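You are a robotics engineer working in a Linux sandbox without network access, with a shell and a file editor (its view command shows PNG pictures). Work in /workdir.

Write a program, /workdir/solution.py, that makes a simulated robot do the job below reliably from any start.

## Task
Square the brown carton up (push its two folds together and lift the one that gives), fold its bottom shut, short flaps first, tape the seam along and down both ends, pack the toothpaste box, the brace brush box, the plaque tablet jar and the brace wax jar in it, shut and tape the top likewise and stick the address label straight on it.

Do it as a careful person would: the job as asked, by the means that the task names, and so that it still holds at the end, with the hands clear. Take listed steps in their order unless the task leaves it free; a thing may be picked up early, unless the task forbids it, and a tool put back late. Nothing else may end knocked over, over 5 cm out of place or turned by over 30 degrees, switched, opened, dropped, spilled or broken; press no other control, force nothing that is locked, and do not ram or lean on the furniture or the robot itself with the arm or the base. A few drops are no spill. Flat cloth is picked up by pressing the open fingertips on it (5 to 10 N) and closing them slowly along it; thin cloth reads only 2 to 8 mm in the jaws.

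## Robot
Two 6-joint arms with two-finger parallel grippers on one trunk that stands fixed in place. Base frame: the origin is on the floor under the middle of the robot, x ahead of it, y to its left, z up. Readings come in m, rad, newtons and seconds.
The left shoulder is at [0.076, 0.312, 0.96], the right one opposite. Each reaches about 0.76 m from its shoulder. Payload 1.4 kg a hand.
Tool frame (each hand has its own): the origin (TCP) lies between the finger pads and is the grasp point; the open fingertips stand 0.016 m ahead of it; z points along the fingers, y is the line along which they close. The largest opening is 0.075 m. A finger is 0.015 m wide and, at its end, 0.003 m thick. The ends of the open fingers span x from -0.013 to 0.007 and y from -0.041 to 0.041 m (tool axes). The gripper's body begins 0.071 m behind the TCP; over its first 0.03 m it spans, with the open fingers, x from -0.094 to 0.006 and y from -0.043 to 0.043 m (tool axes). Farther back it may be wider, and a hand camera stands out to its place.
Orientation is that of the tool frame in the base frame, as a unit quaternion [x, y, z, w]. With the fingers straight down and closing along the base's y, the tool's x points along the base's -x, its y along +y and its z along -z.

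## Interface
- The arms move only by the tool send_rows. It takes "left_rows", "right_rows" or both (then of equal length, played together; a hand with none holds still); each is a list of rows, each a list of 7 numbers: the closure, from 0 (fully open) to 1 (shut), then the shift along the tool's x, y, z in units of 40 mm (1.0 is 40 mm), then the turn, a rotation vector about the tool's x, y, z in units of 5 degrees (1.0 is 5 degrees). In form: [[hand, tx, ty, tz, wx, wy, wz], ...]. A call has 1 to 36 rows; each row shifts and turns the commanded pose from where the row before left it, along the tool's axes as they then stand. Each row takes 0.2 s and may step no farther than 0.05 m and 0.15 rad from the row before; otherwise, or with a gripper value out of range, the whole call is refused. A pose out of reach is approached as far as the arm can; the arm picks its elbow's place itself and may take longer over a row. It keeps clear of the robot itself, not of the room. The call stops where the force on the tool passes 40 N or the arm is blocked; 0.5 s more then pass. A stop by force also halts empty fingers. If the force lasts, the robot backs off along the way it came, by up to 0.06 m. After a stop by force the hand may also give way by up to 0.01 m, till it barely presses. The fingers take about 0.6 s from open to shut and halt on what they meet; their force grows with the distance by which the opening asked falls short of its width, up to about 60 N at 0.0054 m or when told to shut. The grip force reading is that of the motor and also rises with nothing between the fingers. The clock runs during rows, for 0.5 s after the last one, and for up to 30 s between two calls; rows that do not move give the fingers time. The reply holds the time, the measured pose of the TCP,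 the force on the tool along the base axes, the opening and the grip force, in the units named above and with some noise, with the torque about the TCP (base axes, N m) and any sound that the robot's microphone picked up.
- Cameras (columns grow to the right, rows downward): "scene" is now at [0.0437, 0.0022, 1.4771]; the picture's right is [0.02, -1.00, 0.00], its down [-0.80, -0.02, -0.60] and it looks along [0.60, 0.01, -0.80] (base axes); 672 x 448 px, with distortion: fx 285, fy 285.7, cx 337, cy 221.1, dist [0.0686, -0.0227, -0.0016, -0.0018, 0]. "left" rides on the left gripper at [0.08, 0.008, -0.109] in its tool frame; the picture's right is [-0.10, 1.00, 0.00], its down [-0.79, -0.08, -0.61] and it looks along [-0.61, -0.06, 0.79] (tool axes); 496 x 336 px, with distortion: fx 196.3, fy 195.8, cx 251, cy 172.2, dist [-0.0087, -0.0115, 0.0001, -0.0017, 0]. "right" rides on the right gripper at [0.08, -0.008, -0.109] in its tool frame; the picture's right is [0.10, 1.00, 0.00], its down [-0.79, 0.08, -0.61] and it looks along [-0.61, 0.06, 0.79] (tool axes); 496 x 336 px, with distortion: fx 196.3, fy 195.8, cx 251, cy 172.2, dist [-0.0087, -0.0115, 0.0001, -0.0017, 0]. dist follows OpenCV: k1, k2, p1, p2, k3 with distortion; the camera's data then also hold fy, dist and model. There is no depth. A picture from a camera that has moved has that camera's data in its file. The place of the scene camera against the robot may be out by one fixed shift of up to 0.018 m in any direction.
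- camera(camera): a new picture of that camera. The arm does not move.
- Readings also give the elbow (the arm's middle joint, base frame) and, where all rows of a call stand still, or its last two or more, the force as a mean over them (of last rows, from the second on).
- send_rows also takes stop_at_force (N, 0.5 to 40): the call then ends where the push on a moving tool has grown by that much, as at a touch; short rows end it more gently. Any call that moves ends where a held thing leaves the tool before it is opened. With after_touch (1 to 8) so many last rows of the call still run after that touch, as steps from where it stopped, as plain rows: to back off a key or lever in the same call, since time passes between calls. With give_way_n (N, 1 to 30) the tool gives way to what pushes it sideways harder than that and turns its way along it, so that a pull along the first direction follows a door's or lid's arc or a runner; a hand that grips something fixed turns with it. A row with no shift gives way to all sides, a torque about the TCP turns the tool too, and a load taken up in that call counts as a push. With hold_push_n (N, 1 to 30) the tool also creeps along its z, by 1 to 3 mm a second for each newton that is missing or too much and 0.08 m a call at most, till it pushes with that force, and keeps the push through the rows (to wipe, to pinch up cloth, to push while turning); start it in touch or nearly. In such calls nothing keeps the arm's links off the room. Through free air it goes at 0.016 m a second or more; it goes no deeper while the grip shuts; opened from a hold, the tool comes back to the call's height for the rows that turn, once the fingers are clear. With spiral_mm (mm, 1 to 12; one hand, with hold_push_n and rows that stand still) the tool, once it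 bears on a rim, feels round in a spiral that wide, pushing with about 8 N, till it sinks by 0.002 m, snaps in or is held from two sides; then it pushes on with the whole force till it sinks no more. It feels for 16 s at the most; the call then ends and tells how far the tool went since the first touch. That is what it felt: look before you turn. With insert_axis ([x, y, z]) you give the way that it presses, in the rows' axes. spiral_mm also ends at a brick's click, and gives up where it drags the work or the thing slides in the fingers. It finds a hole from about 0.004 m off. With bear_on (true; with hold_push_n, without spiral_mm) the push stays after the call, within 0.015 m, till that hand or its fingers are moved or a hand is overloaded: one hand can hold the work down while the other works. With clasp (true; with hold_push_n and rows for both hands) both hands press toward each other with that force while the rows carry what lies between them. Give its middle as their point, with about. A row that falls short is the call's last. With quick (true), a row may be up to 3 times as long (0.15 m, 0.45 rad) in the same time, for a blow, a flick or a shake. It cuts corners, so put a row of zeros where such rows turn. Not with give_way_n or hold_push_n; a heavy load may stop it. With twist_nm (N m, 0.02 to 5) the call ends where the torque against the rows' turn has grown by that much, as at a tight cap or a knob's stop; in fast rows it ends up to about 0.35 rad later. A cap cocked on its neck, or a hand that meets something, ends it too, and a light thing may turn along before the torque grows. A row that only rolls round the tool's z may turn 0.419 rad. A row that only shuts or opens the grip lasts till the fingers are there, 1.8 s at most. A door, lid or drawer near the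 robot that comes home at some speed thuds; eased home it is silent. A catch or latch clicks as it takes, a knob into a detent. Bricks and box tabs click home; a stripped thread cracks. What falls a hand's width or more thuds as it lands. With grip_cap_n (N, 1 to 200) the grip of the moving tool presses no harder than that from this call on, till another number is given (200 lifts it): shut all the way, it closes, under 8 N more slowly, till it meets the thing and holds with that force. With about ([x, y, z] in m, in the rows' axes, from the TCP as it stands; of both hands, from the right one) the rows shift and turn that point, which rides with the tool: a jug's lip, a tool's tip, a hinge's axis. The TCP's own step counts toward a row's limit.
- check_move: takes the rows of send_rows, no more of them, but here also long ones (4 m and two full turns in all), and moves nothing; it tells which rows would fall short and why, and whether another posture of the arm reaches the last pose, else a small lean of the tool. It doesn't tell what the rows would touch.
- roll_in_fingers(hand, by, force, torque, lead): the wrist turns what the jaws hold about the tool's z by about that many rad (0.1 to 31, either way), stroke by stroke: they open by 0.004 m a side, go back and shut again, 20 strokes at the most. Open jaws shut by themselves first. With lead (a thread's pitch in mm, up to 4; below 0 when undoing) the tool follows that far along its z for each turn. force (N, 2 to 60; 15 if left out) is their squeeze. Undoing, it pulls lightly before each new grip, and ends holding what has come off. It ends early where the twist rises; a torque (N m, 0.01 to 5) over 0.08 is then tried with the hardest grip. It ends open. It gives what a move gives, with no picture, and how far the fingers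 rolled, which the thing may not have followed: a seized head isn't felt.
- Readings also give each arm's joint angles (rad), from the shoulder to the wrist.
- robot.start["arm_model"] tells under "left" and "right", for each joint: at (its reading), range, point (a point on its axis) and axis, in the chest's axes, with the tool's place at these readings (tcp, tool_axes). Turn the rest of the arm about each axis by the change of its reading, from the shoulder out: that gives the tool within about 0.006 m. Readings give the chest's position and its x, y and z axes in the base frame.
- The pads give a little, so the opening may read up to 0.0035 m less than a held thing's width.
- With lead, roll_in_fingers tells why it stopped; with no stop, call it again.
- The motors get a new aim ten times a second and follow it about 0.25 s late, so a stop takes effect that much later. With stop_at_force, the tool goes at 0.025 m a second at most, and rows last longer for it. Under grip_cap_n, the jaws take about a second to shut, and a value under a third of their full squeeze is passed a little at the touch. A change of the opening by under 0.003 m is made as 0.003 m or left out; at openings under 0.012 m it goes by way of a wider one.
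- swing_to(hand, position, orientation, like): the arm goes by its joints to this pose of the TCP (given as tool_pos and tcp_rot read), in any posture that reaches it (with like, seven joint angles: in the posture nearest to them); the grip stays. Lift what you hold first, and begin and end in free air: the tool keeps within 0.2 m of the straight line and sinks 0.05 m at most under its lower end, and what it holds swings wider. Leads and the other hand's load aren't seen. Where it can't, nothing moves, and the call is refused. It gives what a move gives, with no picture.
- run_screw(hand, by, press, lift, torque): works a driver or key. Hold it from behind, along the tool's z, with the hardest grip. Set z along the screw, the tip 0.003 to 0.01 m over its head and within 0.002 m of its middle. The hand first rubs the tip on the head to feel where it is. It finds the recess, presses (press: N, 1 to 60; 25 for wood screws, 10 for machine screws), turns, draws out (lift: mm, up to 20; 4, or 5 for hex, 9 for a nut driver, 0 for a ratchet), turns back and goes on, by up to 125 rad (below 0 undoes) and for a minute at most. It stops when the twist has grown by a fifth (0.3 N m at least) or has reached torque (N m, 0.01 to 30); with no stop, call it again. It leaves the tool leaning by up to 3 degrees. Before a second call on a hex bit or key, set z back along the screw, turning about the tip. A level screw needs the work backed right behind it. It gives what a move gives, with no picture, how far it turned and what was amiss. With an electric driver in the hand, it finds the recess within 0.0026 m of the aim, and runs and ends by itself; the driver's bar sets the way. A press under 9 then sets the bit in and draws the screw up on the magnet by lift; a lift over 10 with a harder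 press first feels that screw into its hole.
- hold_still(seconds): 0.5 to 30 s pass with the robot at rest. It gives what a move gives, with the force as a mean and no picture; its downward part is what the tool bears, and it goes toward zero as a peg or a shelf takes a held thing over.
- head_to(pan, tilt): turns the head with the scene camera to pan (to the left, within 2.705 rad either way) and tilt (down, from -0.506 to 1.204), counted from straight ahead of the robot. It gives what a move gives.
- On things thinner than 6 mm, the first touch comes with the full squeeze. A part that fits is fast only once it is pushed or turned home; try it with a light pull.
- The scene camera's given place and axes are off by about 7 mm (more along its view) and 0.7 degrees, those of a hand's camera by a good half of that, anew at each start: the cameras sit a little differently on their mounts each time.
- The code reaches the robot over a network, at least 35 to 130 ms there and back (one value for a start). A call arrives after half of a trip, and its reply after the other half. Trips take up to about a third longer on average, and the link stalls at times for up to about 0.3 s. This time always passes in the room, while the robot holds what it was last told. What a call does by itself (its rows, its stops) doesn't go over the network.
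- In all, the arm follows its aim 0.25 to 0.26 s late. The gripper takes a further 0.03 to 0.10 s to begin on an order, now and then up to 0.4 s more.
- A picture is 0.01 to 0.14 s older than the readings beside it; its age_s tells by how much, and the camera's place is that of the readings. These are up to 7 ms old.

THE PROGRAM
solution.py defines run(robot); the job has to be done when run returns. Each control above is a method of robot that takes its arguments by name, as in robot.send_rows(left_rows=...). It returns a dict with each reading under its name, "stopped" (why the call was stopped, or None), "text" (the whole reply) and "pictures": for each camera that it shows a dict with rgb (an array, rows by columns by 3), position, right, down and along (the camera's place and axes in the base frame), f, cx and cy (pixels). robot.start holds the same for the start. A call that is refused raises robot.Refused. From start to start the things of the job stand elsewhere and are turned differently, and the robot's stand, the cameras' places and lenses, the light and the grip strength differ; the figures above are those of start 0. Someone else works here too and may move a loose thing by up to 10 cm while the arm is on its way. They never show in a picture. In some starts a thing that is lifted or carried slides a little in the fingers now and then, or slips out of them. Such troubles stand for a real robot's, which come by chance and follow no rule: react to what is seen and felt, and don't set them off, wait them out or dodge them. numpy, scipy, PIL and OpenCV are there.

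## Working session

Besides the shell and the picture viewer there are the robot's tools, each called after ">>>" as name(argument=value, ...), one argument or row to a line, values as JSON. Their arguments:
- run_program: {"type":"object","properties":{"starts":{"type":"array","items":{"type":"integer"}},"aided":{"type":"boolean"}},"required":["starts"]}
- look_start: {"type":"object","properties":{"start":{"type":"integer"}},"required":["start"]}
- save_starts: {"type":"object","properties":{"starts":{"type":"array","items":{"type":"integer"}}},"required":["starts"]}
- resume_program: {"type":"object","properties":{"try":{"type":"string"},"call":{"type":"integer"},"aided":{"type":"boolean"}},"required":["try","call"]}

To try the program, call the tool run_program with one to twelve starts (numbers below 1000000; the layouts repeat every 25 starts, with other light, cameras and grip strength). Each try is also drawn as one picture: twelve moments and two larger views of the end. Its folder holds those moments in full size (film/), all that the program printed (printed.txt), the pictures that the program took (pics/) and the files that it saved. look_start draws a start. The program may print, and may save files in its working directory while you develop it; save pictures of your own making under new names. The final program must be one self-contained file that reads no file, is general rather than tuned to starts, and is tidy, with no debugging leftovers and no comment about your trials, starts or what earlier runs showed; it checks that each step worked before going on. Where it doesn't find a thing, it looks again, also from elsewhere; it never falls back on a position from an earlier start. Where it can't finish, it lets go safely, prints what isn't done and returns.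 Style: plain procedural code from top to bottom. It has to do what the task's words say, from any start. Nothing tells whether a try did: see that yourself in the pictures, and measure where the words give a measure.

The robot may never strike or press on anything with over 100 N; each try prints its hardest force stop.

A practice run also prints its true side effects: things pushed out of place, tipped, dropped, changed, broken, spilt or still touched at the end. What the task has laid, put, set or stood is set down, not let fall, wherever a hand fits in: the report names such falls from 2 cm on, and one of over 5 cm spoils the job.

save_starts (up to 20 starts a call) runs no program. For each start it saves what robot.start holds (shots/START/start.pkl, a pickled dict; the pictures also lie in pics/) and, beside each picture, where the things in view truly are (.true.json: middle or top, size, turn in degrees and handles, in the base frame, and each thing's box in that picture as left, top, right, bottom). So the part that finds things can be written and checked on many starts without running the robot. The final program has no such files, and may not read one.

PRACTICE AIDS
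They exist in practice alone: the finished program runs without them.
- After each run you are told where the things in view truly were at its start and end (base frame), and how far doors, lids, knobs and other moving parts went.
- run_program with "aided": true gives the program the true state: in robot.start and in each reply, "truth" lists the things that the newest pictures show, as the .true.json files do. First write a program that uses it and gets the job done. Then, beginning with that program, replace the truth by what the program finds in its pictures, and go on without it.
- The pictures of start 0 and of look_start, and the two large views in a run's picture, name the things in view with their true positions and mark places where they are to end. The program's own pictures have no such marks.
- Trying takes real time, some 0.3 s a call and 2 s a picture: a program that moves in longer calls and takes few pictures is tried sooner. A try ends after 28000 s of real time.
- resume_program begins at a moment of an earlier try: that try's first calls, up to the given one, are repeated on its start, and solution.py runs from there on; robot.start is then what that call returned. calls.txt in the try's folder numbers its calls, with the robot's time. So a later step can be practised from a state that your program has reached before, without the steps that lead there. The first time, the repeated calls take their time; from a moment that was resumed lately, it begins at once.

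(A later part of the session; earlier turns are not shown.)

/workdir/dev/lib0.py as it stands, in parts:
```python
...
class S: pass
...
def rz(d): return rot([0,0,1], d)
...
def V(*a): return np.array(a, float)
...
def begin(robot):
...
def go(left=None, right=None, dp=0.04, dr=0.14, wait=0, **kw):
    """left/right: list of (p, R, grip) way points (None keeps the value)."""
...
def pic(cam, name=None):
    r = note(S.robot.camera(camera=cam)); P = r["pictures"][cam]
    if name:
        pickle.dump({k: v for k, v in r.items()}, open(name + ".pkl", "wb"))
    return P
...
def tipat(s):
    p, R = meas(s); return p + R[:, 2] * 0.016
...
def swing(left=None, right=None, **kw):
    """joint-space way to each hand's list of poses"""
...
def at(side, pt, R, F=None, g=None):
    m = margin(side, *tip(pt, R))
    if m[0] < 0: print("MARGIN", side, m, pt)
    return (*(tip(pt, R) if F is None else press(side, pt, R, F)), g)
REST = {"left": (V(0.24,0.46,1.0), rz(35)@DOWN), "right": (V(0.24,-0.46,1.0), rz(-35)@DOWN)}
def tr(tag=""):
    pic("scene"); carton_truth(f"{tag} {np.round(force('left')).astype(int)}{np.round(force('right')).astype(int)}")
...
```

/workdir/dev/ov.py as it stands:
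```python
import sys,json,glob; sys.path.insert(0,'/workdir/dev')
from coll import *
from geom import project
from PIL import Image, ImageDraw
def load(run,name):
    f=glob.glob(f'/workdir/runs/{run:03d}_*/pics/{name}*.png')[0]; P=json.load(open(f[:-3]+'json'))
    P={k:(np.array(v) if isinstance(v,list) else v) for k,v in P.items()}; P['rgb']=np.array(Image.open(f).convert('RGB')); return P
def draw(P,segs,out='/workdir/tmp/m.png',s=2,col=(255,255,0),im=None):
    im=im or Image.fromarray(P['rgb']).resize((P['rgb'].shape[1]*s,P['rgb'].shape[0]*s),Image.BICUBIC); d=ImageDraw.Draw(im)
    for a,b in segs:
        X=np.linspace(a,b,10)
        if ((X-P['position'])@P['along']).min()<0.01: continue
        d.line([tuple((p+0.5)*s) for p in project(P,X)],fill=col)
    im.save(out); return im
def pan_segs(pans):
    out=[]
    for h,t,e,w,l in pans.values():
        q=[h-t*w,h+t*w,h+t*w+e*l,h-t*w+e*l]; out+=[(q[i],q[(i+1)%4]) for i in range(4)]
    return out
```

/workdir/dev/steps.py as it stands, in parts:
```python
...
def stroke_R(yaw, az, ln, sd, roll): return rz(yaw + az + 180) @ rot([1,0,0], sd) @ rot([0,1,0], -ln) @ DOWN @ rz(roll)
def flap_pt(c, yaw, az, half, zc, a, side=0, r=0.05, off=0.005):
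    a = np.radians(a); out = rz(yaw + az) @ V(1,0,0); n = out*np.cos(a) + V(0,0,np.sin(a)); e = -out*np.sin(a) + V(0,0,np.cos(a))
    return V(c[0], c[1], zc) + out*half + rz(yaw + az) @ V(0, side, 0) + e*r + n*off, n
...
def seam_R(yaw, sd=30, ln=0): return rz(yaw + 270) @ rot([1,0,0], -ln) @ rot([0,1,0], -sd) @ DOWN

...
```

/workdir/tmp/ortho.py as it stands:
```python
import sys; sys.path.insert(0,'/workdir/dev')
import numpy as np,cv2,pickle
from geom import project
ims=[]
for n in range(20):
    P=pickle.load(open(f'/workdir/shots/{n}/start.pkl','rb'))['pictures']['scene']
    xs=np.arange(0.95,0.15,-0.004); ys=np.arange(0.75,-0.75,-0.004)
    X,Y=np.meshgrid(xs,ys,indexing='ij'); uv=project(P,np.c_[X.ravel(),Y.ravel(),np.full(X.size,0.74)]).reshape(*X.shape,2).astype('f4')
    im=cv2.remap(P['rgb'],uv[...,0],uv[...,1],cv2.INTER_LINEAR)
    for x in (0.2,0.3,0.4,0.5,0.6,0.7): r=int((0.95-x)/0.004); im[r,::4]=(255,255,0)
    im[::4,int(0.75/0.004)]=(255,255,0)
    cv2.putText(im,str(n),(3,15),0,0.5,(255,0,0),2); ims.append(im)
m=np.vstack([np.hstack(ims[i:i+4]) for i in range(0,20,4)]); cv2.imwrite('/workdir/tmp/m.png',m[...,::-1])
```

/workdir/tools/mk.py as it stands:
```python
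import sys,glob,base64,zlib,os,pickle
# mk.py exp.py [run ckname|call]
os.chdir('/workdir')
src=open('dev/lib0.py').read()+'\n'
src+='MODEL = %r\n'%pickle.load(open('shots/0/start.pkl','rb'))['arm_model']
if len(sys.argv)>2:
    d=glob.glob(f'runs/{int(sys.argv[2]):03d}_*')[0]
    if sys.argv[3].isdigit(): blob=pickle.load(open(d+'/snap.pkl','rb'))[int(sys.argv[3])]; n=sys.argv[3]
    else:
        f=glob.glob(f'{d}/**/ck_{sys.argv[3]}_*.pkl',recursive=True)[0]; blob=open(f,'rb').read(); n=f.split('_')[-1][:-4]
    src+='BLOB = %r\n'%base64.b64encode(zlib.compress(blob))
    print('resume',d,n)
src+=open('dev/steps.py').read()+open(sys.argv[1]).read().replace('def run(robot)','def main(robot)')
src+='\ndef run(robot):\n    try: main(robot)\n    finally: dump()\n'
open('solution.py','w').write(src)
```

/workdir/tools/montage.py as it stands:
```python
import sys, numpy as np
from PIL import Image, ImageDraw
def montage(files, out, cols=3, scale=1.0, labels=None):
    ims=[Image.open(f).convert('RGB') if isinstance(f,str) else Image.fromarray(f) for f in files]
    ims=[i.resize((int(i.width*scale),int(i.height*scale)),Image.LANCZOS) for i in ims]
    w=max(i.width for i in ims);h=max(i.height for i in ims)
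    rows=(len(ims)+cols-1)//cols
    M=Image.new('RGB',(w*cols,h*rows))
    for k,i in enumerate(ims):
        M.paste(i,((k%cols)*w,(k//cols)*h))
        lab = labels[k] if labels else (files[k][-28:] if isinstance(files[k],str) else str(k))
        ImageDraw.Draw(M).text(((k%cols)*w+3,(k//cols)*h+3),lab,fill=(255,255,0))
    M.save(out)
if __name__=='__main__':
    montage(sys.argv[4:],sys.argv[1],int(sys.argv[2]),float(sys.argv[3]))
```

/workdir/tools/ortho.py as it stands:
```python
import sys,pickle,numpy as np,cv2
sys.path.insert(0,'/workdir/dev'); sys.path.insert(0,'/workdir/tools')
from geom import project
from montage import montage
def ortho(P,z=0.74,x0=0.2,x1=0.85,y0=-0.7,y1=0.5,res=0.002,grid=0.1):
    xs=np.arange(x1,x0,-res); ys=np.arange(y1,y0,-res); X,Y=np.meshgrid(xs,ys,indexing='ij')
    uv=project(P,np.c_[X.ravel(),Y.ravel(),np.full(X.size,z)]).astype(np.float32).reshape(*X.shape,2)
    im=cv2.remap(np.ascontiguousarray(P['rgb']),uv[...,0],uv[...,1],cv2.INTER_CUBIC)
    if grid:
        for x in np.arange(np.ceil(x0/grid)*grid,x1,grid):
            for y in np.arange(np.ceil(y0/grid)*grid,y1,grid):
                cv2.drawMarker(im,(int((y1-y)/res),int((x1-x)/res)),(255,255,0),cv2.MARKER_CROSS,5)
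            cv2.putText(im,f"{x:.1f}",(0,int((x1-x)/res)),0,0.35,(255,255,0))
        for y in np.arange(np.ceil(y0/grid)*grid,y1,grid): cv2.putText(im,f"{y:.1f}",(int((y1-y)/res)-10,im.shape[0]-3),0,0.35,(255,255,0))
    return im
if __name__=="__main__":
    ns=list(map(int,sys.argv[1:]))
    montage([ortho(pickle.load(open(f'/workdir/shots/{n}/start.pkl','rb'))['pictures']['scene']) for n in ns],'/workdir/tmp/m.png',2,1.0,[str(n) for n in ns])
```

View /workdir/tmp/m.png

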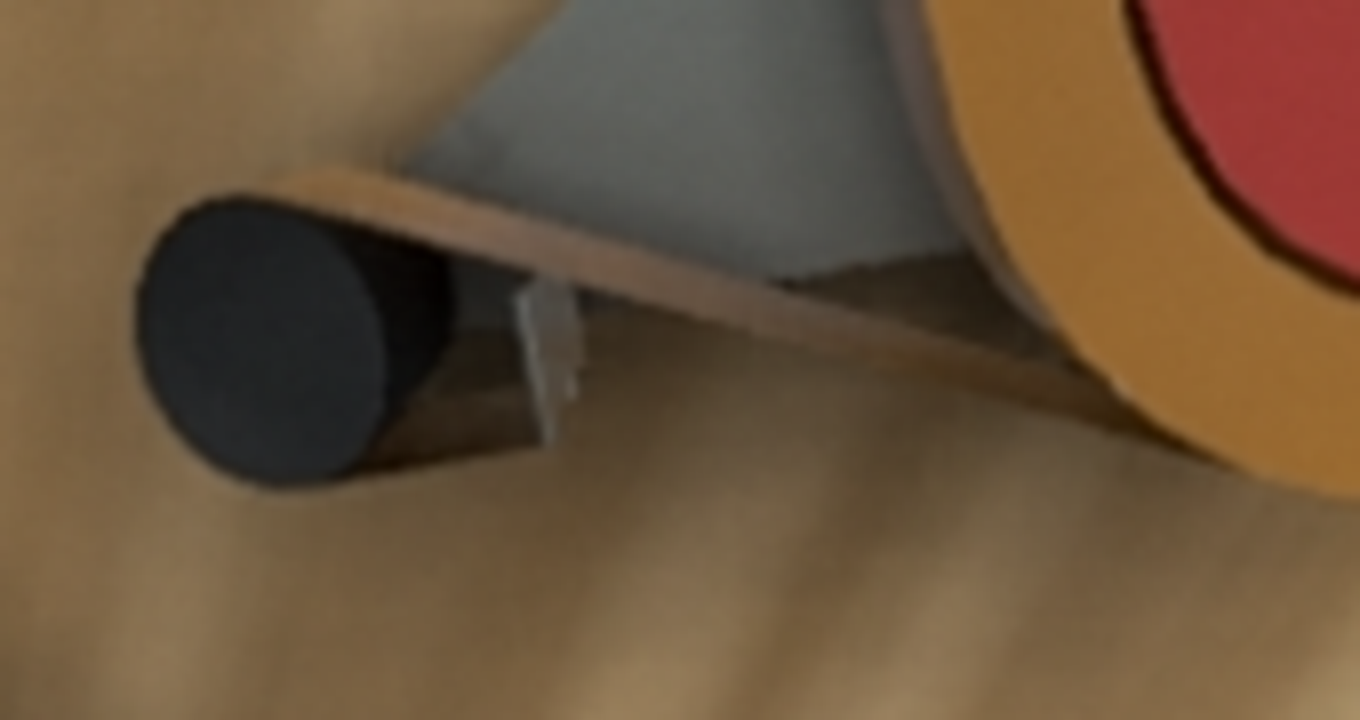

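```bash
cd /workdir && python3 - <<'E'
import pickle,numpy as np,cv2,sys
sys.path.insert(0,'dev')
from lib0 import *
np.set_printoptions(precision=4,suppress=True)
r=pickle.load(open('runs/060_start1/gunpic.pkl','rb'))
P=r['pictures']['right']
def back(px,z):
    K=np.array([[P['f'],0,P['cx']],[0,P['fy'],P['cy']],[0,0,1]])
    x=cv2.undistortPoints(np.array([[px]],float),K,P['dist'])[0,0]
    d=P['right']*x[0]+P['down']*x[1]+P['along']
    return P['position']+d*(z-P['position'][2])/d[2]
g=V(0.347,-0.337,0.769)
for n,px in dict(roller=(192.5,42.5),rl=(177,38),rr=(208,45),tip=(228.5,55),root=(225,37),tapeRoll=(314,58.5),rollL=(276,0)).items():
    p=back(px,0.795); print(n,rz(77).T@(p-g))
E
python3 tools/ortho.py 2>&1 | head -5; cat runs/046_start1/printed.txt | cut -c1-200; sed -n '/^def main/,$p' runs/046_start1/solution.py; sed -n '/^def main/,$p' runs/045_start1/solution.py;  sed -n '/^def main/,$p' runs/044_start1/solution.py;  sed -n '/^def main/,$p' runs/043_start1/solution.py
```

```text
roller [ 0.1463 -0.0485  0.026 ]
rl [ 0.151  -0.0592  0.026 ]
rr [ 0.1404 -0.0382  0.026 ]
tip [ 0.1363 -0.022   0.026 ]
root [ 0.128  -0.0307  0.026 ]
tapeRoll [0.0964 0.0321 0.026 ]
rollL [ 0.0886 -0.0151  0.026 ]
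Traceback (most recent call last):
  File "/workdir/tools/ortho.py", line 18, in <module>
    montage([ortho(pickle.load(open(f'/workdir/shots/{n}/start.pkl','rb'))['pictures']['scene']) for n in ns],'/workdir/tmp/m.png',2,1.0,[str(n) for n in ns])
    ~~~~~~~^^^^^^^^^^^^^^^^^^^^^^^^^^^^^^^^^^^^^^^^^^^^^^^^^^^^^^^^^^^^^^^^^^^^^^^^^^^^^^^^^^^^^^^^^^^^^^^^^^^^^^^^^^^^^^^^^^^^^^^^^^^^^^^^^^^^^^^^^^^^^^^^^^^
  File "/workdir/tools/montage.py", line 6, in montage
(np.float64(-13.041962933034048), 'J4')
(np.float64(11.363630186463435), 'J4')
[174] top heard: rip, rip, rip vuz=[-8 83 14] b=36 F=[-0.6 -0.5  3.7] w=0.0218 
[175]  [0 0 2][ 0 -1  0] BBF=90 FBF=90 LBF=90 LW=87 |[365 -47 861] -46 90
[177] edge  vuz=[ -3 120  -1] b=42 F=[ 0.4 -0.3  0.1] w=0.0218 
[178]  [-1 -1  1][ 0  0 -4] BBF=90 FBF=90 LBF=90 LW=87 |[370 -53 861] -45 90
[180] down  vuz=[ -3 119 -27] b=42 F=[-0.4  1.   0.5] w=0.0218 
[181]  [ 0 -1  1][-1  0 -4] BBF=90 FBF=90 LBF=90 LW=87 |[370 -53 861] -45 90
[183] down  vuz=[ -3 119 -52] b=42 F=[-0.9  0.5  0.3] w=0.0218 
[184]  [0 0 1][-1  0 -4] BBF=90 FBF=90 LBF=90 LW=87 |[370 -53 861] -45 90
[186] cut  vuz=[ -3 126 -57] b=32 F=[1.2 0.8 0.8] w=0.0218 
[187]  [ 0 -1  2][ 0  1 -3] BBF=90 FBF=90 LBF=90 LW=87 |[370 -53 861] -45 90
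[189] cut  vuz=[  1 134 -53] b=22 F=[0.6 0.5 0.1] w=0.0218 
[190]  [ 0 -1  0][ 0  1 -4] BBF=90 FBF=90 LW=87 RBF=90 |[371 -54 861] -45 90
[192] cut heard: snap vuz=[  1 138 -51] b=10 F=[2.7 1.7 1.3] w=0.0218 
[193]  [ 0 -2  1][ 1  3 -3] BBF=90 FBF=90 LW=87 RBF=90 |[385 -68 861] -44 90
[195] away  vuz=[ -3 179 -55] b=10 F=[-2.5 -1.4 -1.6] w=0.0218 
[196]  [ 0 -1  0][-1 -3 -6] BBF=90 FBF=90 LW=87 |[385 -68 861] -44 90
def main(robot):
    begin(robot); S.log=[]
    c=S.c; yaw=S.yaw; zc=0.9135; B=rz(yaw); U=lambda v,u,z: V(c[0],c[1],zc)+B@V(v,u,z)
    v=-0.005; r=0.0125; e=0.105
    G=lambda b: gunframe(yaw+90,b)
    def st(tag,rr): gun_state(c,yaw,zc,tag+" "+"".join(l for l in rr["text"].split("\n") if "heard" in l))
    p,R=peek(V(0.44,0.28,0.96),V(0.36,0.06,0.84),"left",[1,0,0]); print(margin("left",p,R))
    p,R=max(((peek(V(0.42,0.30,0.95),V(0.36,0.06,0.84),"left",rz(a)@V(1,0,0.3))) for a in range(0,360,30)),key=lambda x:margin("left",*x)[0]); print(margin("left",p,R))
    swing(left=(p,R,0)); pic("left")
    st("top",gun_go([(U(v,0.0,0.016),G(0),B@V(0,0,-6)),(U(v,0.085,0.016),G(35),B@V(0,0,-5))],dp=0.006,dr=0.05)); tr(); pic("left")
    st("edge",gun_go([(U(v,0.095,0.012),G(40),B@V(0,0,-2)),(U(v,e+0.008,0.008),G(42)),(U(v,e+r,-0.005),G(42))],dp=0.004)); tr(); pic("left")
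    st("down",gun_go([(U(v,e+r-0.002,-0.03),G(42))],dp=0.004)); tr(); pic("left")
    st("down",gun_go([(U(v,e+r-0.004,-0.055),G(42))],dp=0.004)); tr(); pic("left")
    for b in (32,22,10):
        st("cut",gun_go([(U(v,e+r+(42-b)*0.0004,-0.055),G(b))],dp=0.004,dr=0.04)); tr(); pic("left")
    st("away",gun_go([(U(v,e+r+0.06,-0.055),G(10))],dp=0.006,dr=0.04)); tr(); pic("left")

def run(robot):
    try: main(robot)
    finally: dump()
def main(robot):
    begin(robot); S.log=[]
    c=S.c; yaw=S.yaw; zc=0.9135; B=rz(yaw); U=lambda v,u,z: V(c[0],c[1],zc)+B@V(v,u,z)
    v=-0.005; r=0.0125; e=-0.098
    G=lambda b: gunframe(yaw+90,b)
    def st(tag,rr): gun_state(c,yaw,zc,tag+" "+"".join(l for l in rr["text"].split("\n") if "heard" in l))
    st("edge",gun_go([(U(v,e-r,0.008),G(-6),B@V(0,2,2)),(U(v,e-0.005,0.022),G(-3),B@V(0,1,1)),(U(v,e+0.012,0.022),G(0),B@V(0,1,0))],dp=0.005)); tr()
    st("down",gun_go([(U(v,e+0.012,0.014),G(0),B@V(0,1,0)),(U(v,e+0.012,0.016),G(0),B@V(0,1,-6))],dp=0.004)); tr(); pic("left")
    for u in (-0.05,-0.015):
        st("top",gun_go((U(v,u,0.016),G(0),B@V(0,1.5,-6)),dp=0.006)); tr(); pic("left")
    print(S.truth["red tape gun"])
    RL=seam_R(yaw,35)
    go(left=[at("left",U(-0.012,0.065,z),RL,(0,0,-F)) for z,F in ((0.008,8),(0.012,0),(0.05,0))],dp=0.008); tr("left off"); pic("left")
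    go(left=at("left",U(0,0.16,0.09),RL)); tr("left away"); pic("left")

def run(robot):
    try: main(robot)
    finally: dump()
def main(robot):
    begin(robot); S.log=[]
    c=S.c; yaw=S.yaw; zc=0.9135; B=rz(yaw); U=lambda v,u,z: V(c[0],c[1],zc)+B@V(v,u,z)
    RL=seam_R(yaw,35)
    go(left=at("left",U(-0.012,0.065,0.04),RL),dp=0.015)
    go(left=[at("left",U(-0.012,0.065,z),RL,(0,0,-F)) for z,F in ((0.025,2),(0.012,8),(0.004,16))],dp=0.005); tr(f"straddle {np.round(1000*B.T@(tipat('left')-U(0,0,0)))}")
    v=-0.007; r=0.0125; e=-0.102
    G=lambda b: gunframe(yaw+90,b)
    def st(tag,rr): gun_state(c,yaw,zc,tag); print("    ",{k:x for k,x in rr.items() if k in ("sound","sounds")} or "", end=""); txt(rr)
    st("near",gun_go((U(v,e-r-0.006,-0.05),G(-8)),dp=0.01))
    st("press",gun_go([(U(v,e-r+0.003,-0.05),G(-8)),(U(v,e-r,-0.05),G(-8),B@V(0,5,0))],dp=0.004)); tr(); pic("right")
    st("up",gun_go((U(v,e-r,-0.005),G(-8),B@V(0,4,1.5)),dp=0.005)); tr(); pic("left")
    arc=[(U(v,e-r*np.cos(a),r*np.sin(a)),G(0),B@V(0,4*np.cos(a)+1.5*np.sin(a),-5*np.sin(a)+1.5*np.cos(a))) for a in np.radians([0,30,60,90])]
    st("edge",gun_go(arc,dp=0.005)); tr(); pic("left")
    for u in (-0.06,-0.02):
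        st("top",gun_go((U(v,u,r),G(0),B@V(0,1.5,-6)),dp=0.006)); tr(); pic("left")
    print([k for k in S.truth if "carton" not in k]); print(S.truth["red tape gun"])

def run(robot):
    try: main(robot)
    finally: dump()
def main(robot):
    begin(robot); S.log=[]
    c=V(0.414,-0.003,TABLE); yaw=44; zc=0.9135
    RL=seam_R(yaw); U=lambda v,u,z: V(c[0],c[1],zc)+rz(yaw)@V(v,u,z); RR=stroke_R(yaw,180,50,0,-90)
    cfg={"left":(0,RL,0.04),"right":(180,RR,-0.04)}
    def pose(s, a, r, F=0, off=0.005, up=0):
        az, R, sd = cfg[s]; p, n = flap_pt(c, yaw, az, 0.07, zc, a, sd, r, off)
        return at(s, p + V(0,0,up), R, -n*F, 1)
    go(right=[pose("right",75,0.05,5),pose("right",90,0.045,9,0.0)],left=[pose("left",75,0.05,5),pose("left",90,0.045,9,0.0)],dp=0.005); tr("both down")
    go(right=[pose("right",70,0.04,0,0.01),pose("right",50,0.04,0,0.02),pose("right",50,0.04,0,0.04,0.04)],left=[pose("left",70,0.04,0,0.01),pose("left",50,0.04,0,0.02),pose("left",50,0.04,0,0.04,0.04)],dp=0.01)
    swing(**REST); tr("free")
    g,gy=gun_now(); take_gun(g,gy,False)
    g2=V(0.35,-0.385,0.769)+rz(75)@V(0.045,0.018,0); lay_gun(g2,75)
    p,R=S.cmd["right"]; g,gy=gun_now(); print(g,gy)
    take_gun(g,gy,True)
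    c,yaw=box_truth(); print(c,yaw); S.c=c; S.yaw=yaw
    gun_go([(S.gun[0]+V(0.02,-0.02,0.05),S.gun[1]),(U(-0.02,-0.2,-0.06),gunframe(yaw+90,0)),(U(0,-0.15,-0.05),gunframe(yaw+90,0))]); gun_state(c,yaw,zc,"up"); print(gun_truth()); carton_truth()
    RL=seam_R(yaw,35); gL=0.2
    swing(left=at("left",U(0,0.06,0.09),RL,g=gL)); pic("left")
    go(left=at("left",U(0,0.06,0.04),RL),dp=0.015)
    for z,F in ((0.025,2),(0.012,8),(0.004,16)):
        go(left=at("left",U(0,0.06,z),RL,(0,0,-F)),dp=0.005); tr(f"straddle {np.round(1000*rz(yaw).T@(tipat('left')-U(0,0,0)))}")
    pic("left"); pic("right")

def run(robot):
    try: main(robot)
    finally: dump()
```

```bash
cd /workdir && ls pics tmp start0 start0/pics | head -60
```

```text
pics:

start0:
pics

start0/pics:
000_left.json
000_left.png
000_right.json
000_right.png
000_scene.json
000_scene.png

tmp:
f1.py
f2.py
m.png
m3.png
m4.png
m5.png
ortho.py
s1.py
```

```bash
cd /workdir
cat dev/sph.py; cat runs/059_start1/printed.txt | cut -c1-170 | head -30
cat > dev/e1.py <<'E'
def run(robot):
    begin(robot); S.log=[]; S.misses=0
    c=S.c-V(0.005,0.004,0); yaw=S.yaw; zc=0.8445
    B=rz(yaw); U=lambda v,u,z: V(c[0],c[1],zc)+B@V(v,u,z)
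    RL = seam_R(yaw); RR = stroke_R(yaw, 180, 50, 0, -90); cfg = {"left": (0, RL, 0.02), "right": (180, RR, 0.0)}
    def pose(s, a, r, F=0, off=0.005, up=0, H=0):
        az, R, sd = cfg[s]; p, n = flap_pt(c, yaw, az, 0.07, zc, a, sd, r, off)
        return at(s, p + V(0,0,up), R, -n*F - rz(yaw + az) @ V(H,0,0), 1)
    def rep(tag):
        m = lambda s: np.round(B.T @ (tipat(s) - U(0,0,0))*1000).astype(int)
        tr(f"{tag} {m('left')}{m('right')}")
    cs = lambda a: np.cos(np.radians(a)); F=9
    swing(right=pose("right",0,0.057,0,0.035,0.05),left=pose("left",0,0.057,0,0.035,0.05))
    go(right=pose("right",0,0.057,0,0.025),left=pose("left",0,0.022,0,0.025),dp=0.02)
    way=[(0,0),(12,F),(25,F),(45,0.75*F),(65,0.6*F)]
    go(right=[pose("right",a,0.057,f) for a,f in way[:3]],left=[pose("left",0,0.022,H=f*cs(a)) for a,f in way[:3]],dp=0.005); rep("25")
    go(right=[pose("right",a,0.057,f) for a,f in way[3:]],left=[pose("left",0,0.022,H=f*cs(a)) for a,f in way[3:]],dp=0.005); rep("65")
    RV=stroke_R(yaw,180,35,0,-90); w=0.05
    def block(up=0,N=0,H=0,out=0):
        mid=U(-0.0715+w/2*cs(35)-out,0,0.004-w/2*cs(55)+up)
        return at("right",mid,RV,B@V(H,0,-N),1-w/0.075)
    go(right=[pose("right",80,0.05,5),pose("right",90,0.045,8,0.0)],left=[pose("left",0,0.022),pose("left",0,0.03,0,0.015)],dp=0.005); rep("90")
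    go(right=[pose("right",70,0.045,0,0.01),block(0.05,0,0,0.015)],left=pose("left",0,0.057,0,0.015),dp=0.01,wait=2); rep("open"); pic("right")
    go(right=[block(0.02,3,0,0.012),block(0.003,10,0,0.008),block(0,14,0,0)],dp=0.005); rep("block"); pic("right")
    go(left=[pose("left",a,0.057,f) for a,f in way[:3]],right=[block(0,14,f*cs(a)*0.8) for a,f in way[:3]],dp=0.005); rep("25")
    go(left=[pose("left",a,0.057,f) for a,f in way[3:]],right=[block(0,14,f*cs(a)*0.8) for a,f in way[3:]],dp=0.005); rep("65")
    go(left=[pose("left",75,0.05,5),pose("left",90,0.045,9,0)],right=block(0,12),dp=0.005); rep("down")
    go(left=[pose("left",70,0.04,0,0.01),pose("left",50,0.04,0,0.02),pose("left",50,0.04,0,0.04,0.04)],right=[block(0.01,5,0,0.005),block(0.04,0,0,0.015),block(0.09,0,0,0.03)],dp=0.01)
    swing(**REST); tr("free")
E
python3 tools/mk.py dev/e1.py 59 400
```

```text
import sys; sys.path.insert(0,'/workdir/dev')
from ov import *
exec(open('/workdir/dev/steps.py').read())
def hand_balls(w):
    b=[(x,s*(w/2+y),z,r) for s in (1,-1) for x,y,z,r in ((-0.002,0.002,0.011,0.006),(-0.007,0.004,-0.006,0.012),(-0.016,0.006,-0.03,0.02),(-0.012,0.01,-0.055,0.018),(-0.042,0.01,-0.053,0.02),(-0.072,0.012,-0.066,0.018))]
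    b+=[(x,y,-0.08,0.02) for x in (-0.076,-0.044,-0.012) for y in (-0.028,0.028)]
    b+=[(-0.044,0,z,0.033) for z in (-0.105,-0.135,-0.165,-0.19)]+[(0.09,0,-0.118,0.022),(0.015,0,-0.125,0.012),(0.045,0,-0.125,0.012)]
    return np.array(b)
def placed(b,p,R): return np.c_[p+b[:,:3]@R.T,b[:,3]]
def arm_balls(side,p,R,w=0):
    j2,j3,j4,wr=arm(side,p,R)[1]
    L=[np.r_[a+(b-a)*f,r] for a,b,n,r in ((j2,j3,6,0.05),(j3,j4,6,0.045),(j4,wr,2,0.045)) for f in np.linspace(0,1,n)]
    return np.vstack([placed(hand_balls(w),p,R),L])
GUN=np.array([(x,-0.018,0,0.015) for x in np.arange(-0.143,-0.02,0.02)]+[(0.03+0.027*np.cos(a),0.012+0.027*np.sin(a),0,0.03) for a in np.arange(6)*np.pi/3]+[(0.141,-0.05,z,0.015) for z in (-0.016,0.012)]+[(0.11,-0.035,z,0.02) for z in (-0.012,0.008)]+[(0.08,-0.02,z,0.022) for z in (-0.01,0.008)])
def gap(A,B): return (np.linalg.norm(A[:,None,:3]-B[None,:,:3],axis=2)-A[:,None,3]-B[None,:,3]).min()
POLE=np.array([(0,0,z,0.04) for z in np.arange(0.9,1.45,0.04)])
[365] 25 [98  0 36][68  0 55] [0 4 1][ 1 -4  1] FBF=90 LBF=90 LTF=8 LW=87 RBF=90 RTF=30 RW=87 |[503  19 792] -79 90
[367] 65 [103   1  32][45 -1 33] [-2  0  0][ 0 -1  2] BBF=90 LBF=90 LTF=2 LW=87 RBF=90 RTF=62 RW=87 |[503  19 792] -79 90
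[369] swap [117   1  60][93  1 29] [ 0  0 -1][0 0 0] BBF=90 LBF=90 LTF=2 LW=87 RBF=90 RTF=29 RW=87 |[503  19 792] -79 90
[371] 25 [78  4 62][77  0 28] [-1  4  1][ 0 -2  0] BBF=90 LBF=90 LTF=23 LW=87 RBF=90 RTF=39 RW=87 |[503  18 792] -79 90
[373] 65 [51  4 38][80  1 27] [-3  2  5][-2 -2  2] FBF=90 LBF=90 LTF=62 LW=87 RBF=90 RTF=37 RW=87 |[503  18 792] -79 90
[375] both [56  2 44][62  0 35] [0 0 3][ 0 -2  3] FBF=90 LBF=90 LTF=55 LW=87 RBF=90 RTF=48 RW=87 |[503  18 792] -79 90
[377] 120 [54 -2 -6][-55  -4 -12] [ 0 -2  4][0 1 4] FBF=90 LBF=90 LTF=117 LW=87 RBF=90 RTF=113 RW=87 |[503  18 792] -79 90
[379] 135 [ 65   3 -25][-66   2 -33] [ 1 -3  2][-3  1  1] BBF=90 FBF=90 LBF=90 LTF=146 LW=87 RBF=90 RTF=143 RW=87 |[503  18 792] -79 90
[381] 145 [ 66   1 -27][-74   3 -39] [-1 -3  3][-1  2  1] BBF=90 FBF=90 LBF=90 LTF=146 LW=87 RBF=90 RTF=155 RW=87 |[503  18 792] -79 90
[383] 150 [ 66  -1 -27][-77   3 -41] [ 1 -4  3][-1  3  2] BBF=90 FBF=90 LBF=90 LTF=146 LW=87 RBF=90 RTF=159 RW=87 |[503  18 792] -79 90
[385] free [-2  0 -1][-1 -1  0] FBF=90 LBF=90 LTF=84 LW=87 RBF=90 RTF=87 RW=87 |[503  18 792] -79 90
[0.432 0.004 0.74 ] 11.0
[392] pinched [0 0 0][ 1 -1  0] BBF=90 BTF=2 FBF=90 LTF=84 LW=87 RBF=90 RTF=87 RW=87 |[507  20 792] -79 90
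[394] turned [-1  2 -2][1 0 0] BBF=90 BTF=-2 FBF=90 LTF=84 LW=87 RBF=90 RTF=87 RW=87 |[482  59 792] -33 90
[398] free [-1  1  0][1 0 1] BBF=90 FBF=90 LTF=84 LW=87 RBF=90 RTF=87 RW=87 |[482  59 792] -33 90
[ 0.443 -0.001  0.74 ] 57.0
resume runs/059_start1 400
```

>>> resume_program(
  try="runs/059_start1",
  call=400,
  aided=true,
)

```text
start 1: the program ran to its end; ended at 644 s after 25 calls; force stops 0; side effects: none; picture: runs/061_start1/film.png
truly, at the start (base frame, m): brown carton middle [0.454, 0.01, 0.742], turned -90.0 degrees; toothpaste box middle [0.559, 0.249, 0.759], turned -91.0 degrees; brown carton inside top [0.409, 0.01, 0.813], turned -90.0 degrees; brace brush box middle [0.476, 0.251, 0.755], turned -91.0 degrees; plaque tablet jar middle [0.382, 0.292, 0.764], turned -91.0 degrees; brace wax jar middle [0.381, 0.214, 0.76], turned -91.0 degrees; address label middle [0.452, -0.475, 0.815], turned -99.0 degrees; folded teal t-shirt middle [0.444, 0.482, 0.792], turned -90.0 degrees; folded teal t-shirt middle [0.445, 0.483, 0.771], turned -89.0 degrees; label feeder middle [0.483, -0.479, 0.777], turned -99.0 degrees; folded teal t-shirt middle [0.449, 0.476, 0.75], turned -91.0 degrees; red tape gun middle [0.463, -0.299, 0.769], turned 2.0 degrees; brown carton back bottom flap middle [0.368, -0.13, 0.751], turned to 0.0 degrees (shut 90.0, open 0.0); white goods tray middle [0.461, 0.251, 0.745], turned -91.0 degrees; brown carton back wall middle [0.454, -0.13, 0.751], turned to 178.0 degrees (shut 90.0, open 0.0)
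truly, at the end (base frame, m): brown carton middle [0.472, 0.055, 0.792], turned -22.0 degrees; toothpaste box middle [0.428, 0.032, 0.762], turned -25.0 degrees; brace brush box middle [0.499, -0.038, 0.758], turned 70.0 degrees; address label middle [0.452, -0.475, 0.815], turned -99.0 degrees; red tape gun middle [0.347, -0.337, 0.769], turned 77.0 degrees; folded teal t-shirt middle [0.445, 0.488, 0.792], turned -90.0 degrees; folded teal t-shirt middle [0.445, 0.487, 0.771], turned -89.0 degrees; folded teal t-shirt middle [0.449, 0.479, 0.75], turned -92.0 degrees; label feeder middle [0.483, -0.479, 0.777], turned -99.0 degrees; white goods tray middle [0.461, 0.251, 0.745], turned -91.0 degrees
truly, parts that move: brown carton back bottom flap turns from 90 (shut) to 0 (open) degrees: 0 at the start, 0 to 90.1 on the way, 90.1 at the end; brown carton back wall turns from 90 (shut) to 0 (open) degrees: 178 at the start, 92.1 to 178 on the way, 92.1 at the end; brown carton back top flap turns from 90 (shut) to 0 (open) degrees: -1.3 at the start, -1.3 to 90.3 on the way, 53.2 at the end; brown carton front top flap turns from 90 (shut) to 0 (open) degrees: -1 at the start, -1 to 42.9 on the way, 21.3 at the end; brown carton right top flap turns from 90 (shut) to 0 (open) degrees: 86.7 at the start, 86.7 to 90 on the way, 88.5 at the end; brown carton left top flap turns from 90 (shut) to 0 (open) degrees: 83.9 at the start, 83.9 to 90 on the way, 86.9 at the end; brown carton right wall turns from 90 (shut) to 0 (open) degrees: 87.3 at the start, 87.3 to 87.9 on the way, 87.9 at the end; brown carton left wall turns from 90 (shut) to 0 (open) degrees: 87.3 at the start, 87.3 to 87.9 on the way, 87.9 at the end
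[405] 25 [56 23 29][-39   0  67] [2 4 1][-1 -6  4] BBF=90 BTF=29 FBF=90 FTF=11 LTF=85 LW=88 RBF=90 RTF=87 RW=88 |[473  57 792] -24 90
[407] 65 [67 23 30][-12   5  36] [1 2 1][-1 -1  4] BBF=90 BTF=66 FBF=90 FTF=6 LTF=87 LW=88 RBF=90 RTF=89 RW=88 |[473  57 792] -24 90
[409] 90 [85 22 34][-19   5   7] [-1 -1  1][-5 -2 12] BBF=90 BTF=90 FBF=90 FTF=2 LTF=90 LW=88 RBF=90 RTF=90 RW=88 |[473  57 792] -24 90
[411] open [86 21 58][-64   2  39] [0 0 0][0 0 0] BBF=90 BTF=49 FBF=90 FTF=2 LTF=85 LW=88 RBF=90 RTF=88 RW=88 |[474  58 792] -24 90
[414] block [86 21 59][-61   8 -13] [ 0 -2  0][-7 -6 19] BTF=90 FBF=90 FTF=2 LTF=90 LW=88 RBF=90 RTF=90 RW=88 |[477  61 792] -24 90
[417] 25 [41 19 57][-48   5  -9] [3 6 1][-4 -6 13] BTF=90 FBF=90 FTF=25 LTF=90 LW=88 RBF=90 RTF=90 RW=88 |[478  62 792] -23 90
[419] 65 [32 20 42][-50   6 -11] [1 4 6][-3 -3 16] BTF=90 FBF=90 FTF=43 LTF=90 LW=88 RBF=90 RTF=90 RW=88 |[478  62 792] -23 90
[421] down [62 33  2][-51   5 -11] [3 6 7][-3 -3 15] BTF=90 FBF=90 FTF=27 LTF=90 LW=88 RBF=90 RTF=90 RW=88 |[478  62 792] -23 90
[425] free [-1 -1 -2][-1  0 -1]  |[472  55 792] -22 90
```

```bash
cd /workdir
ls shots/1 shots/1/pics; cat shots/1/pics/000_left.true.json | head -c 1800; echo; ls runs/058_start1/pics | head; python3 - <<'E'
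import pickle
r=pickle.load(open('/workdir/runs/060_start1/gunpic.pkl','rb'))
print(r.keys()); print(r['truth'][0]); print(r['text'][:600])
E
```

```text
shots/1:
pics
start.pkl

shots/1/pics:
000_left.json
000_left.png
000_left.true.json
000_right.json
000_right.png
000_right.true.json
000_scene.json
000_scene.png
000_scene.true.json
{"time_s": 0.0, "things": [{"name": "brown carton", "centre": [0.454, 0.01, 0.742], "size": [0.2, 0.101, 0.004], "yaw": -90.0, "tilt": 0, "foot_top_z": [0.74, 0.743], "box": [53, 178, 129, 209]}, {"name": "toothpaste box", "centre": [0.559, 0.249, 0.759], "size": [0.125, 0.036, 0.03], "yaw": -91.0, "tilt": 0, "foot_top_z": [0.744, 0.774]}, {"name": "brown carton inside", "top": [0.409, 0.01, 0.813], "size": [0.188, 0.128], "yaw": -90.0}, {"name": "brace brush box", "centre": [0.476, 0.251, 0.755], "size": [0.09, 0.045, 0.022], "yaw": -91.0, "tilt": 0, "foot_top_z": [0.744, 0.766], "box": [151, 191, 163, 201]}, {"name": "plaque tablet jar", "centre": [0.382, 0.292, 0.764], "size": [0.038, 0.038, 0.04], "yaw": -91.0, "tilt": 0, "foot_top_z": [0.744, 0.784], "box": [164, 158, 186, 181]}, {"name": "brace wax jar", "centre": [0.381, 0.214, 0.76], "size": [0.042, 0.042, 0.032], "yaw": -91.0, "tilt": 0, "foot_top_z": [0.744, 0.776], "box": [129, 161, 153, 183]}, {"name": "address label", "centre": [0.452, -0.475, 0.815], "size": [0.066, 0.102, 0.0], "yaw": -99.0, "tilt": 0, "foot_top_z": [0.814, 0.816]}, {"name": "folded teal t-shirt", "centre": [0.444, 0.482, 0.792], "size": [0.189, 0.229, 0.021], "yaw": -90.0, "tilt": 0, "foot_top_z": [0.782, 0.802], "box": [217, 143, 308, 226]}, {"name": "folded teal t-shirt", "centre": [0.445, 0.483, 0.771], "size": [0.189, 0.229, 0.021], "yaw": -89.0, "tilt": 0, "foot_top_z": [0.758, 0.783], "box": [217, 134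, 302, 152]}, {"name": "label feeder", "centre": [0.483, -0.479, 0.777], "size": [0.12, 0.118, 0.075], "yaw": -99.0, "tilt": 0, "foot_top_z": [0.74, 0.815], "box": [-42, 204, -18, 249]}, {"name": "folded teal t-shirt", "centre": [0.449, 0.476, 0.75], "size": [0.189, 0.229, 0.021], "yaw": -91.0, "tilt": 0, "foot_top_z": [0.738, 0.762], 
374_scene.json
374_scene.png
375_scene.json
375_scene.png
377_left.json
377_left.png
379_left.json
379_left.png
382_left.json
382_left.png
dict_keys(['stopped', 'text', 'taken', 'truth', 'pictures'])
{'name': 'brown carton', 'centre': [0.457, 0.043, 0.792], 'size': [0.2, 0.101, 0.004], 'yaw': -24.0, 'tilt': 90, 'foot_top_z': [0.742, 0.843]}
taken
```

```bash
cd /workdir && cat tools/montage.py; for r in 043 044 045 046 057 058 059 061; do echo $r $(ls runs/${r}_start1/pics/*.png | xargs -n1 basename | grep -v scene | sed 's/.png//' | tr '\n' ' '); done; cat runs/061_start1/pics/$(ls runs/061_start1/pics | grep right.json | head -1); ls runs/061_start1/film; tail -5 runs/061_start1/calls.txt | cut -c1-200
```

```text
import sys, numpy as np
from PIL import Image, ImageDraw
def montage(files, out, cols=3, scale=1.0, labels=None):
    ims=[Image.open(f).convert('RGB') if isinstance(f,str) else Image.fromarray(f) for f in files]
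    ims=[i.resize((int(i.width*scale),int(i.height*scale)),Image.LANCZOS) for i in ims]
    w=max(i.width for i in ims);h=max(i.height for i in ims)
    rows=(len(ims)+cols-1)//cols
    M=Image.new('RGB',(w*cols,h*rows))
    for k,i in enumerate(ims):
        M.paste(i,((k%cols)*w,(k//cols)*h))
        lab = labels[k] if labels else (files[k][-28:] if isinstance(files[k],str) else str(k))
        ImageDraw.Draw(M).text(((k%cols)*w+3,(k//cols)*h+3),lab,fill=(255,255,0))
    M.save(out)
if __name__=='__main__':
    montage(sys.argv[4:],sys.argv[1],int(sys.argv[2]),float(sys.argv[3]))
043 183_left 191_left 192_right
044 186_left 193_right 196_left 199_left 202_left 205_left
045 203_left 206_left 209_left 212_left 215_left
046 218_left 220_left 223_left 226_left 229_left 232_left 235_left 238_left 241_left 244_left
057 355_left 357_left 360_left 364_left 366_left 370_left 374_left 376_left 379_left 382_left 384_left 389_left 393_left 395_left 398_left 400_left 402_left 406_left 410_left 412_left 415_left 417_left 419_left 423_left
058 377_left 379_left 382_left 384_left 386_left 392_left 394_left 396_left 399_left 401_left 403_left 409_left 411_left 413_left 416_left 418_left 420_left 426_left
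059 462_left 468_left
061 490_right 493_right
{"position": [0.4335, -0.1567, 0.9906], "right": [-0.361, -0.7379, -0.5702], "down": [-0.8861, 0.0808, 0.4565], "along": [-0.2908, 0.67, -0.6831], "f": 196.3, "cx": 251.0, "cy": 172.2, "fy": 195.8, "dist": [-0.0087, -0.0115, 0.0001, -0.0017, 0], "model": "radial", "age_s": 0.02}00_586s.png
01_586s.png
02_602s.png
03_605s.png
04_609s.png
05_613s.png
06_620s.png
07_625s.png
08_627s.png
09_630s.png
10_644s.png
11_644s.png
421 630.1 s camera
422 635.0 s send_rows
423 642.9 s send_rows
424 643.9 s send_rows
425 644.1 s camera
```

```bash
cd /workdir && python3 tools/montage.py tmp/m.png 4 1 runs/043_start1/pics/183_left.png runs/043_start1/pics/192_right.png runs/045_start1/pics/206_left.png runs/044_start1/pics/193_right.png runs/058_start1/pics/377_left.png runs/058_start1/pics/379_left.png runs/058_start1/pics/392_left.png runs/058_start1/pics/396_left.png runs/059_start1/pics/462_left.png runs/059_start1/pics/468_left.png runs/061_start1/pics/490_right.png runs/061_start1/pics/493_right.png
```

```text
(no output)
```

View /workdir/tmp/m.png

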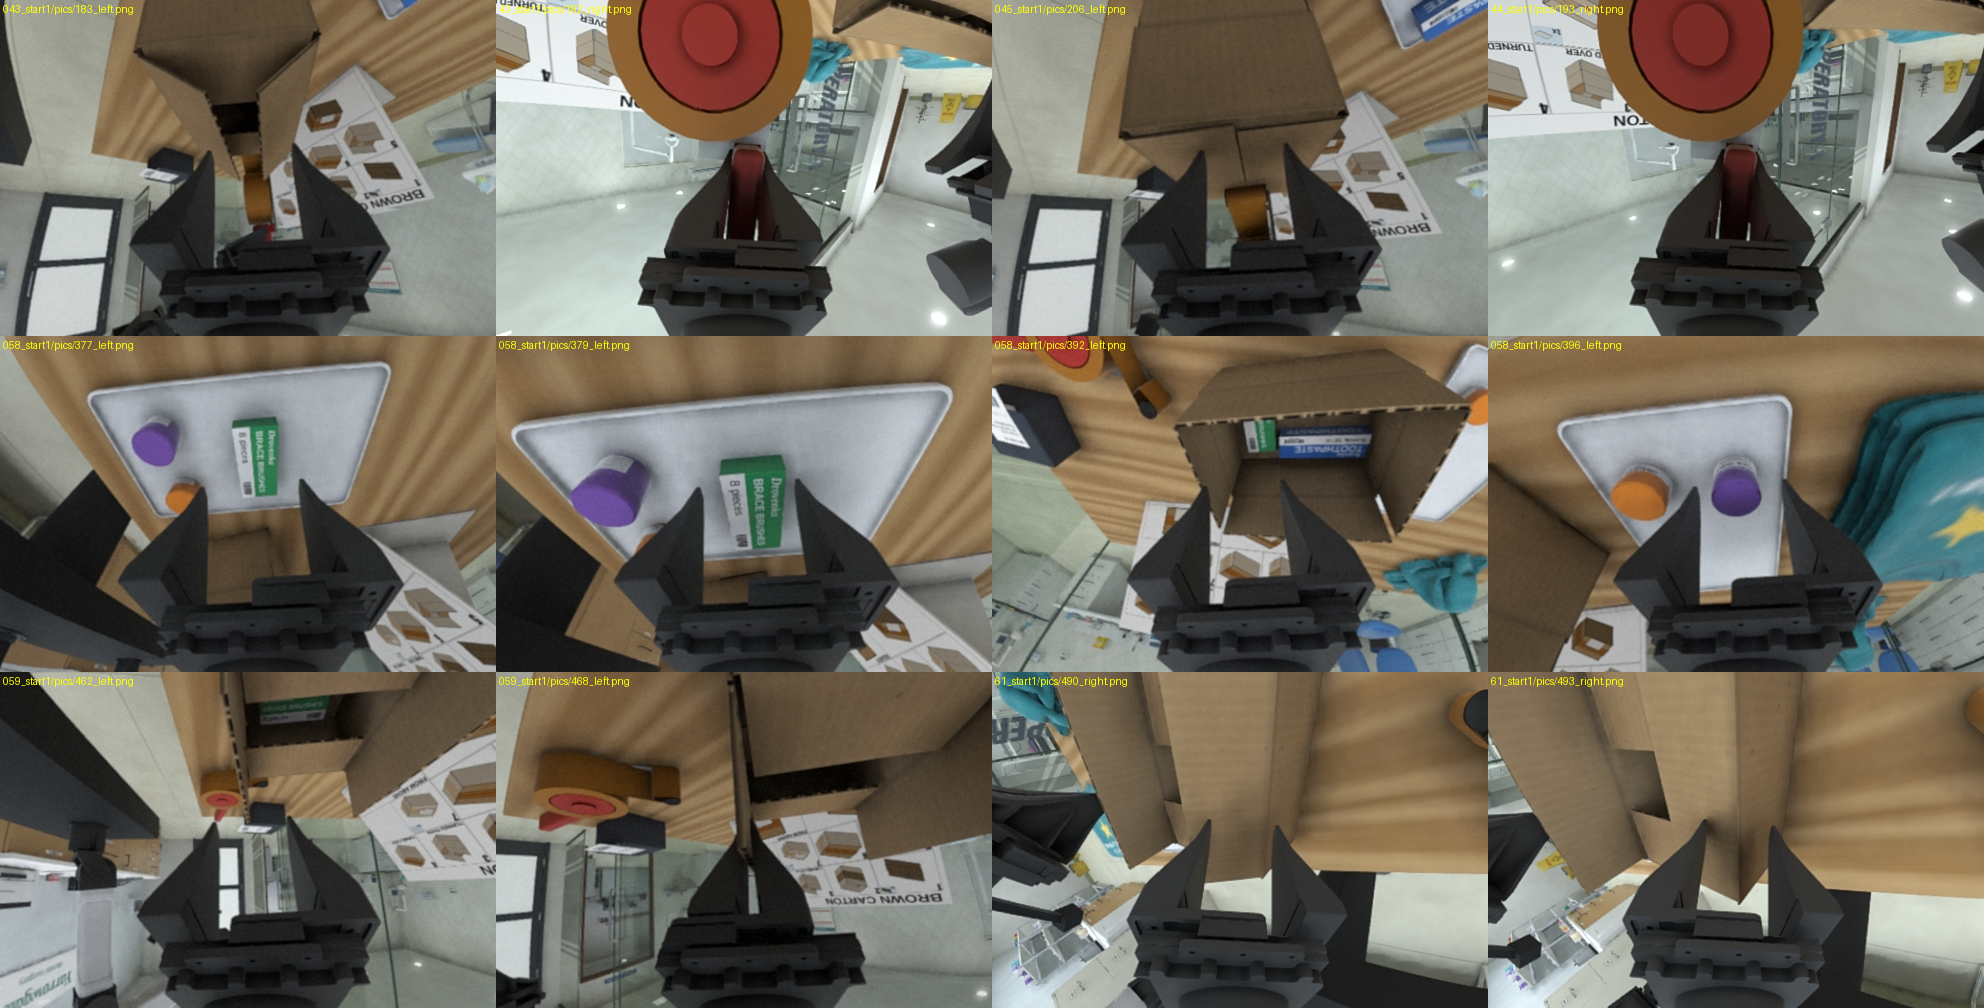

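```bash
cd /workdir && cat > dev/vis0.py <<'E'
import json, numpy as np, cv2
from PIL import Image
def load(f):
    P=json.load(open(f[:-4]+'.json')); P={k:(np.array(v,float) if isinstance(v,list) else v) for k,v in P.items()}
    P['rgb']=np.array(Image.open(f).convert('RGB')); return P
def straight(P,zoom=1):
    h,w=P['rgb'].shape[:2]
    K=np.array([[P['f'],0,P['cx']],[0,P['fy'],P['cy']],[0,0,1]]); K2=np.diag([zoom,zoom,1])@K
    mx,my=cv2.initUndistortRectifyMap(K,np.array(P['dist'],float),None,K2,(int(w*zoom),int(h*zoom)),cv2.CV_32FC1)
    return cv2.remap(P['rgb'],mx,my,cv2.INTER_CUBIC,borderMode=cv2.BORDER_REPLICATE),K2
def grad(L,s):
    B=cv2.GaussianBlur(L,(0,0),s); gx=cv2.Sobel(B,cv2.CV_32F,1,0)/8; gy=cv2.Sobel(B,cv2.CV_32F,0,1)/8
    xx,yy,xy=(gx*gx).sum(2),(gy*gy).sum(2),(gx*gy).sum(2)
    return np.sqrt((xx+yy+np.hypot(xx-yy,2*xy))/2),np.arctan2(2*xy,xx-yy)/2
def edges(rgb,zoom=1,lo=0.012,hi=0.025,sharp=1.35):
    L=np.log(rgb.astype(np.float32)+25)
    m,a=grad(L,1.0*zoom); m3,_=grad(L,3.0*zoom); m=m*zoom*(m>sharp*m3)
    e=cv2.Canny((m*np.cos(a)*1e4).astype(np.int16),(m*np.sin(a)*1e4).astype(np.int16),lo*1e4,hi*1e4,L2gradient=True)>0
    return e,a,m
if __name__=='__main__':
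    import sys; sys.path.insert(0,'tools'); from montage import montage
    fs="runs/043_start1/pics/183_left.png runs/045_start1/pics/206_left.png runs/058_start1/pics/392_left.png runs/059_start1/pics/462_left.png runs/061_start1/pics/490_right.png runs/058_start1/pics/377_left.png".split()
    out=[]
    for f in fs:
        im,K=straight(load(f)); e,a,m=edges(im); im=im.copy(); im[e]=(0,255,255); out.append(im)
    for f in ['runs/060_start1/pics/477_scene.png','runs/060_start1/pics/496_scene.png','shots/3/pics/000_scene.png']:
        im,K=straight(load(f),2); e,a,m=edges(im,1.6); im=im.copy(); im[e]=(0,255,255); out.append(im[150:486,420:916])
    montage(out,'tmp/m.png',3,1.2)
E
python3 dev/vis0.py
```

```text
(no output)
```

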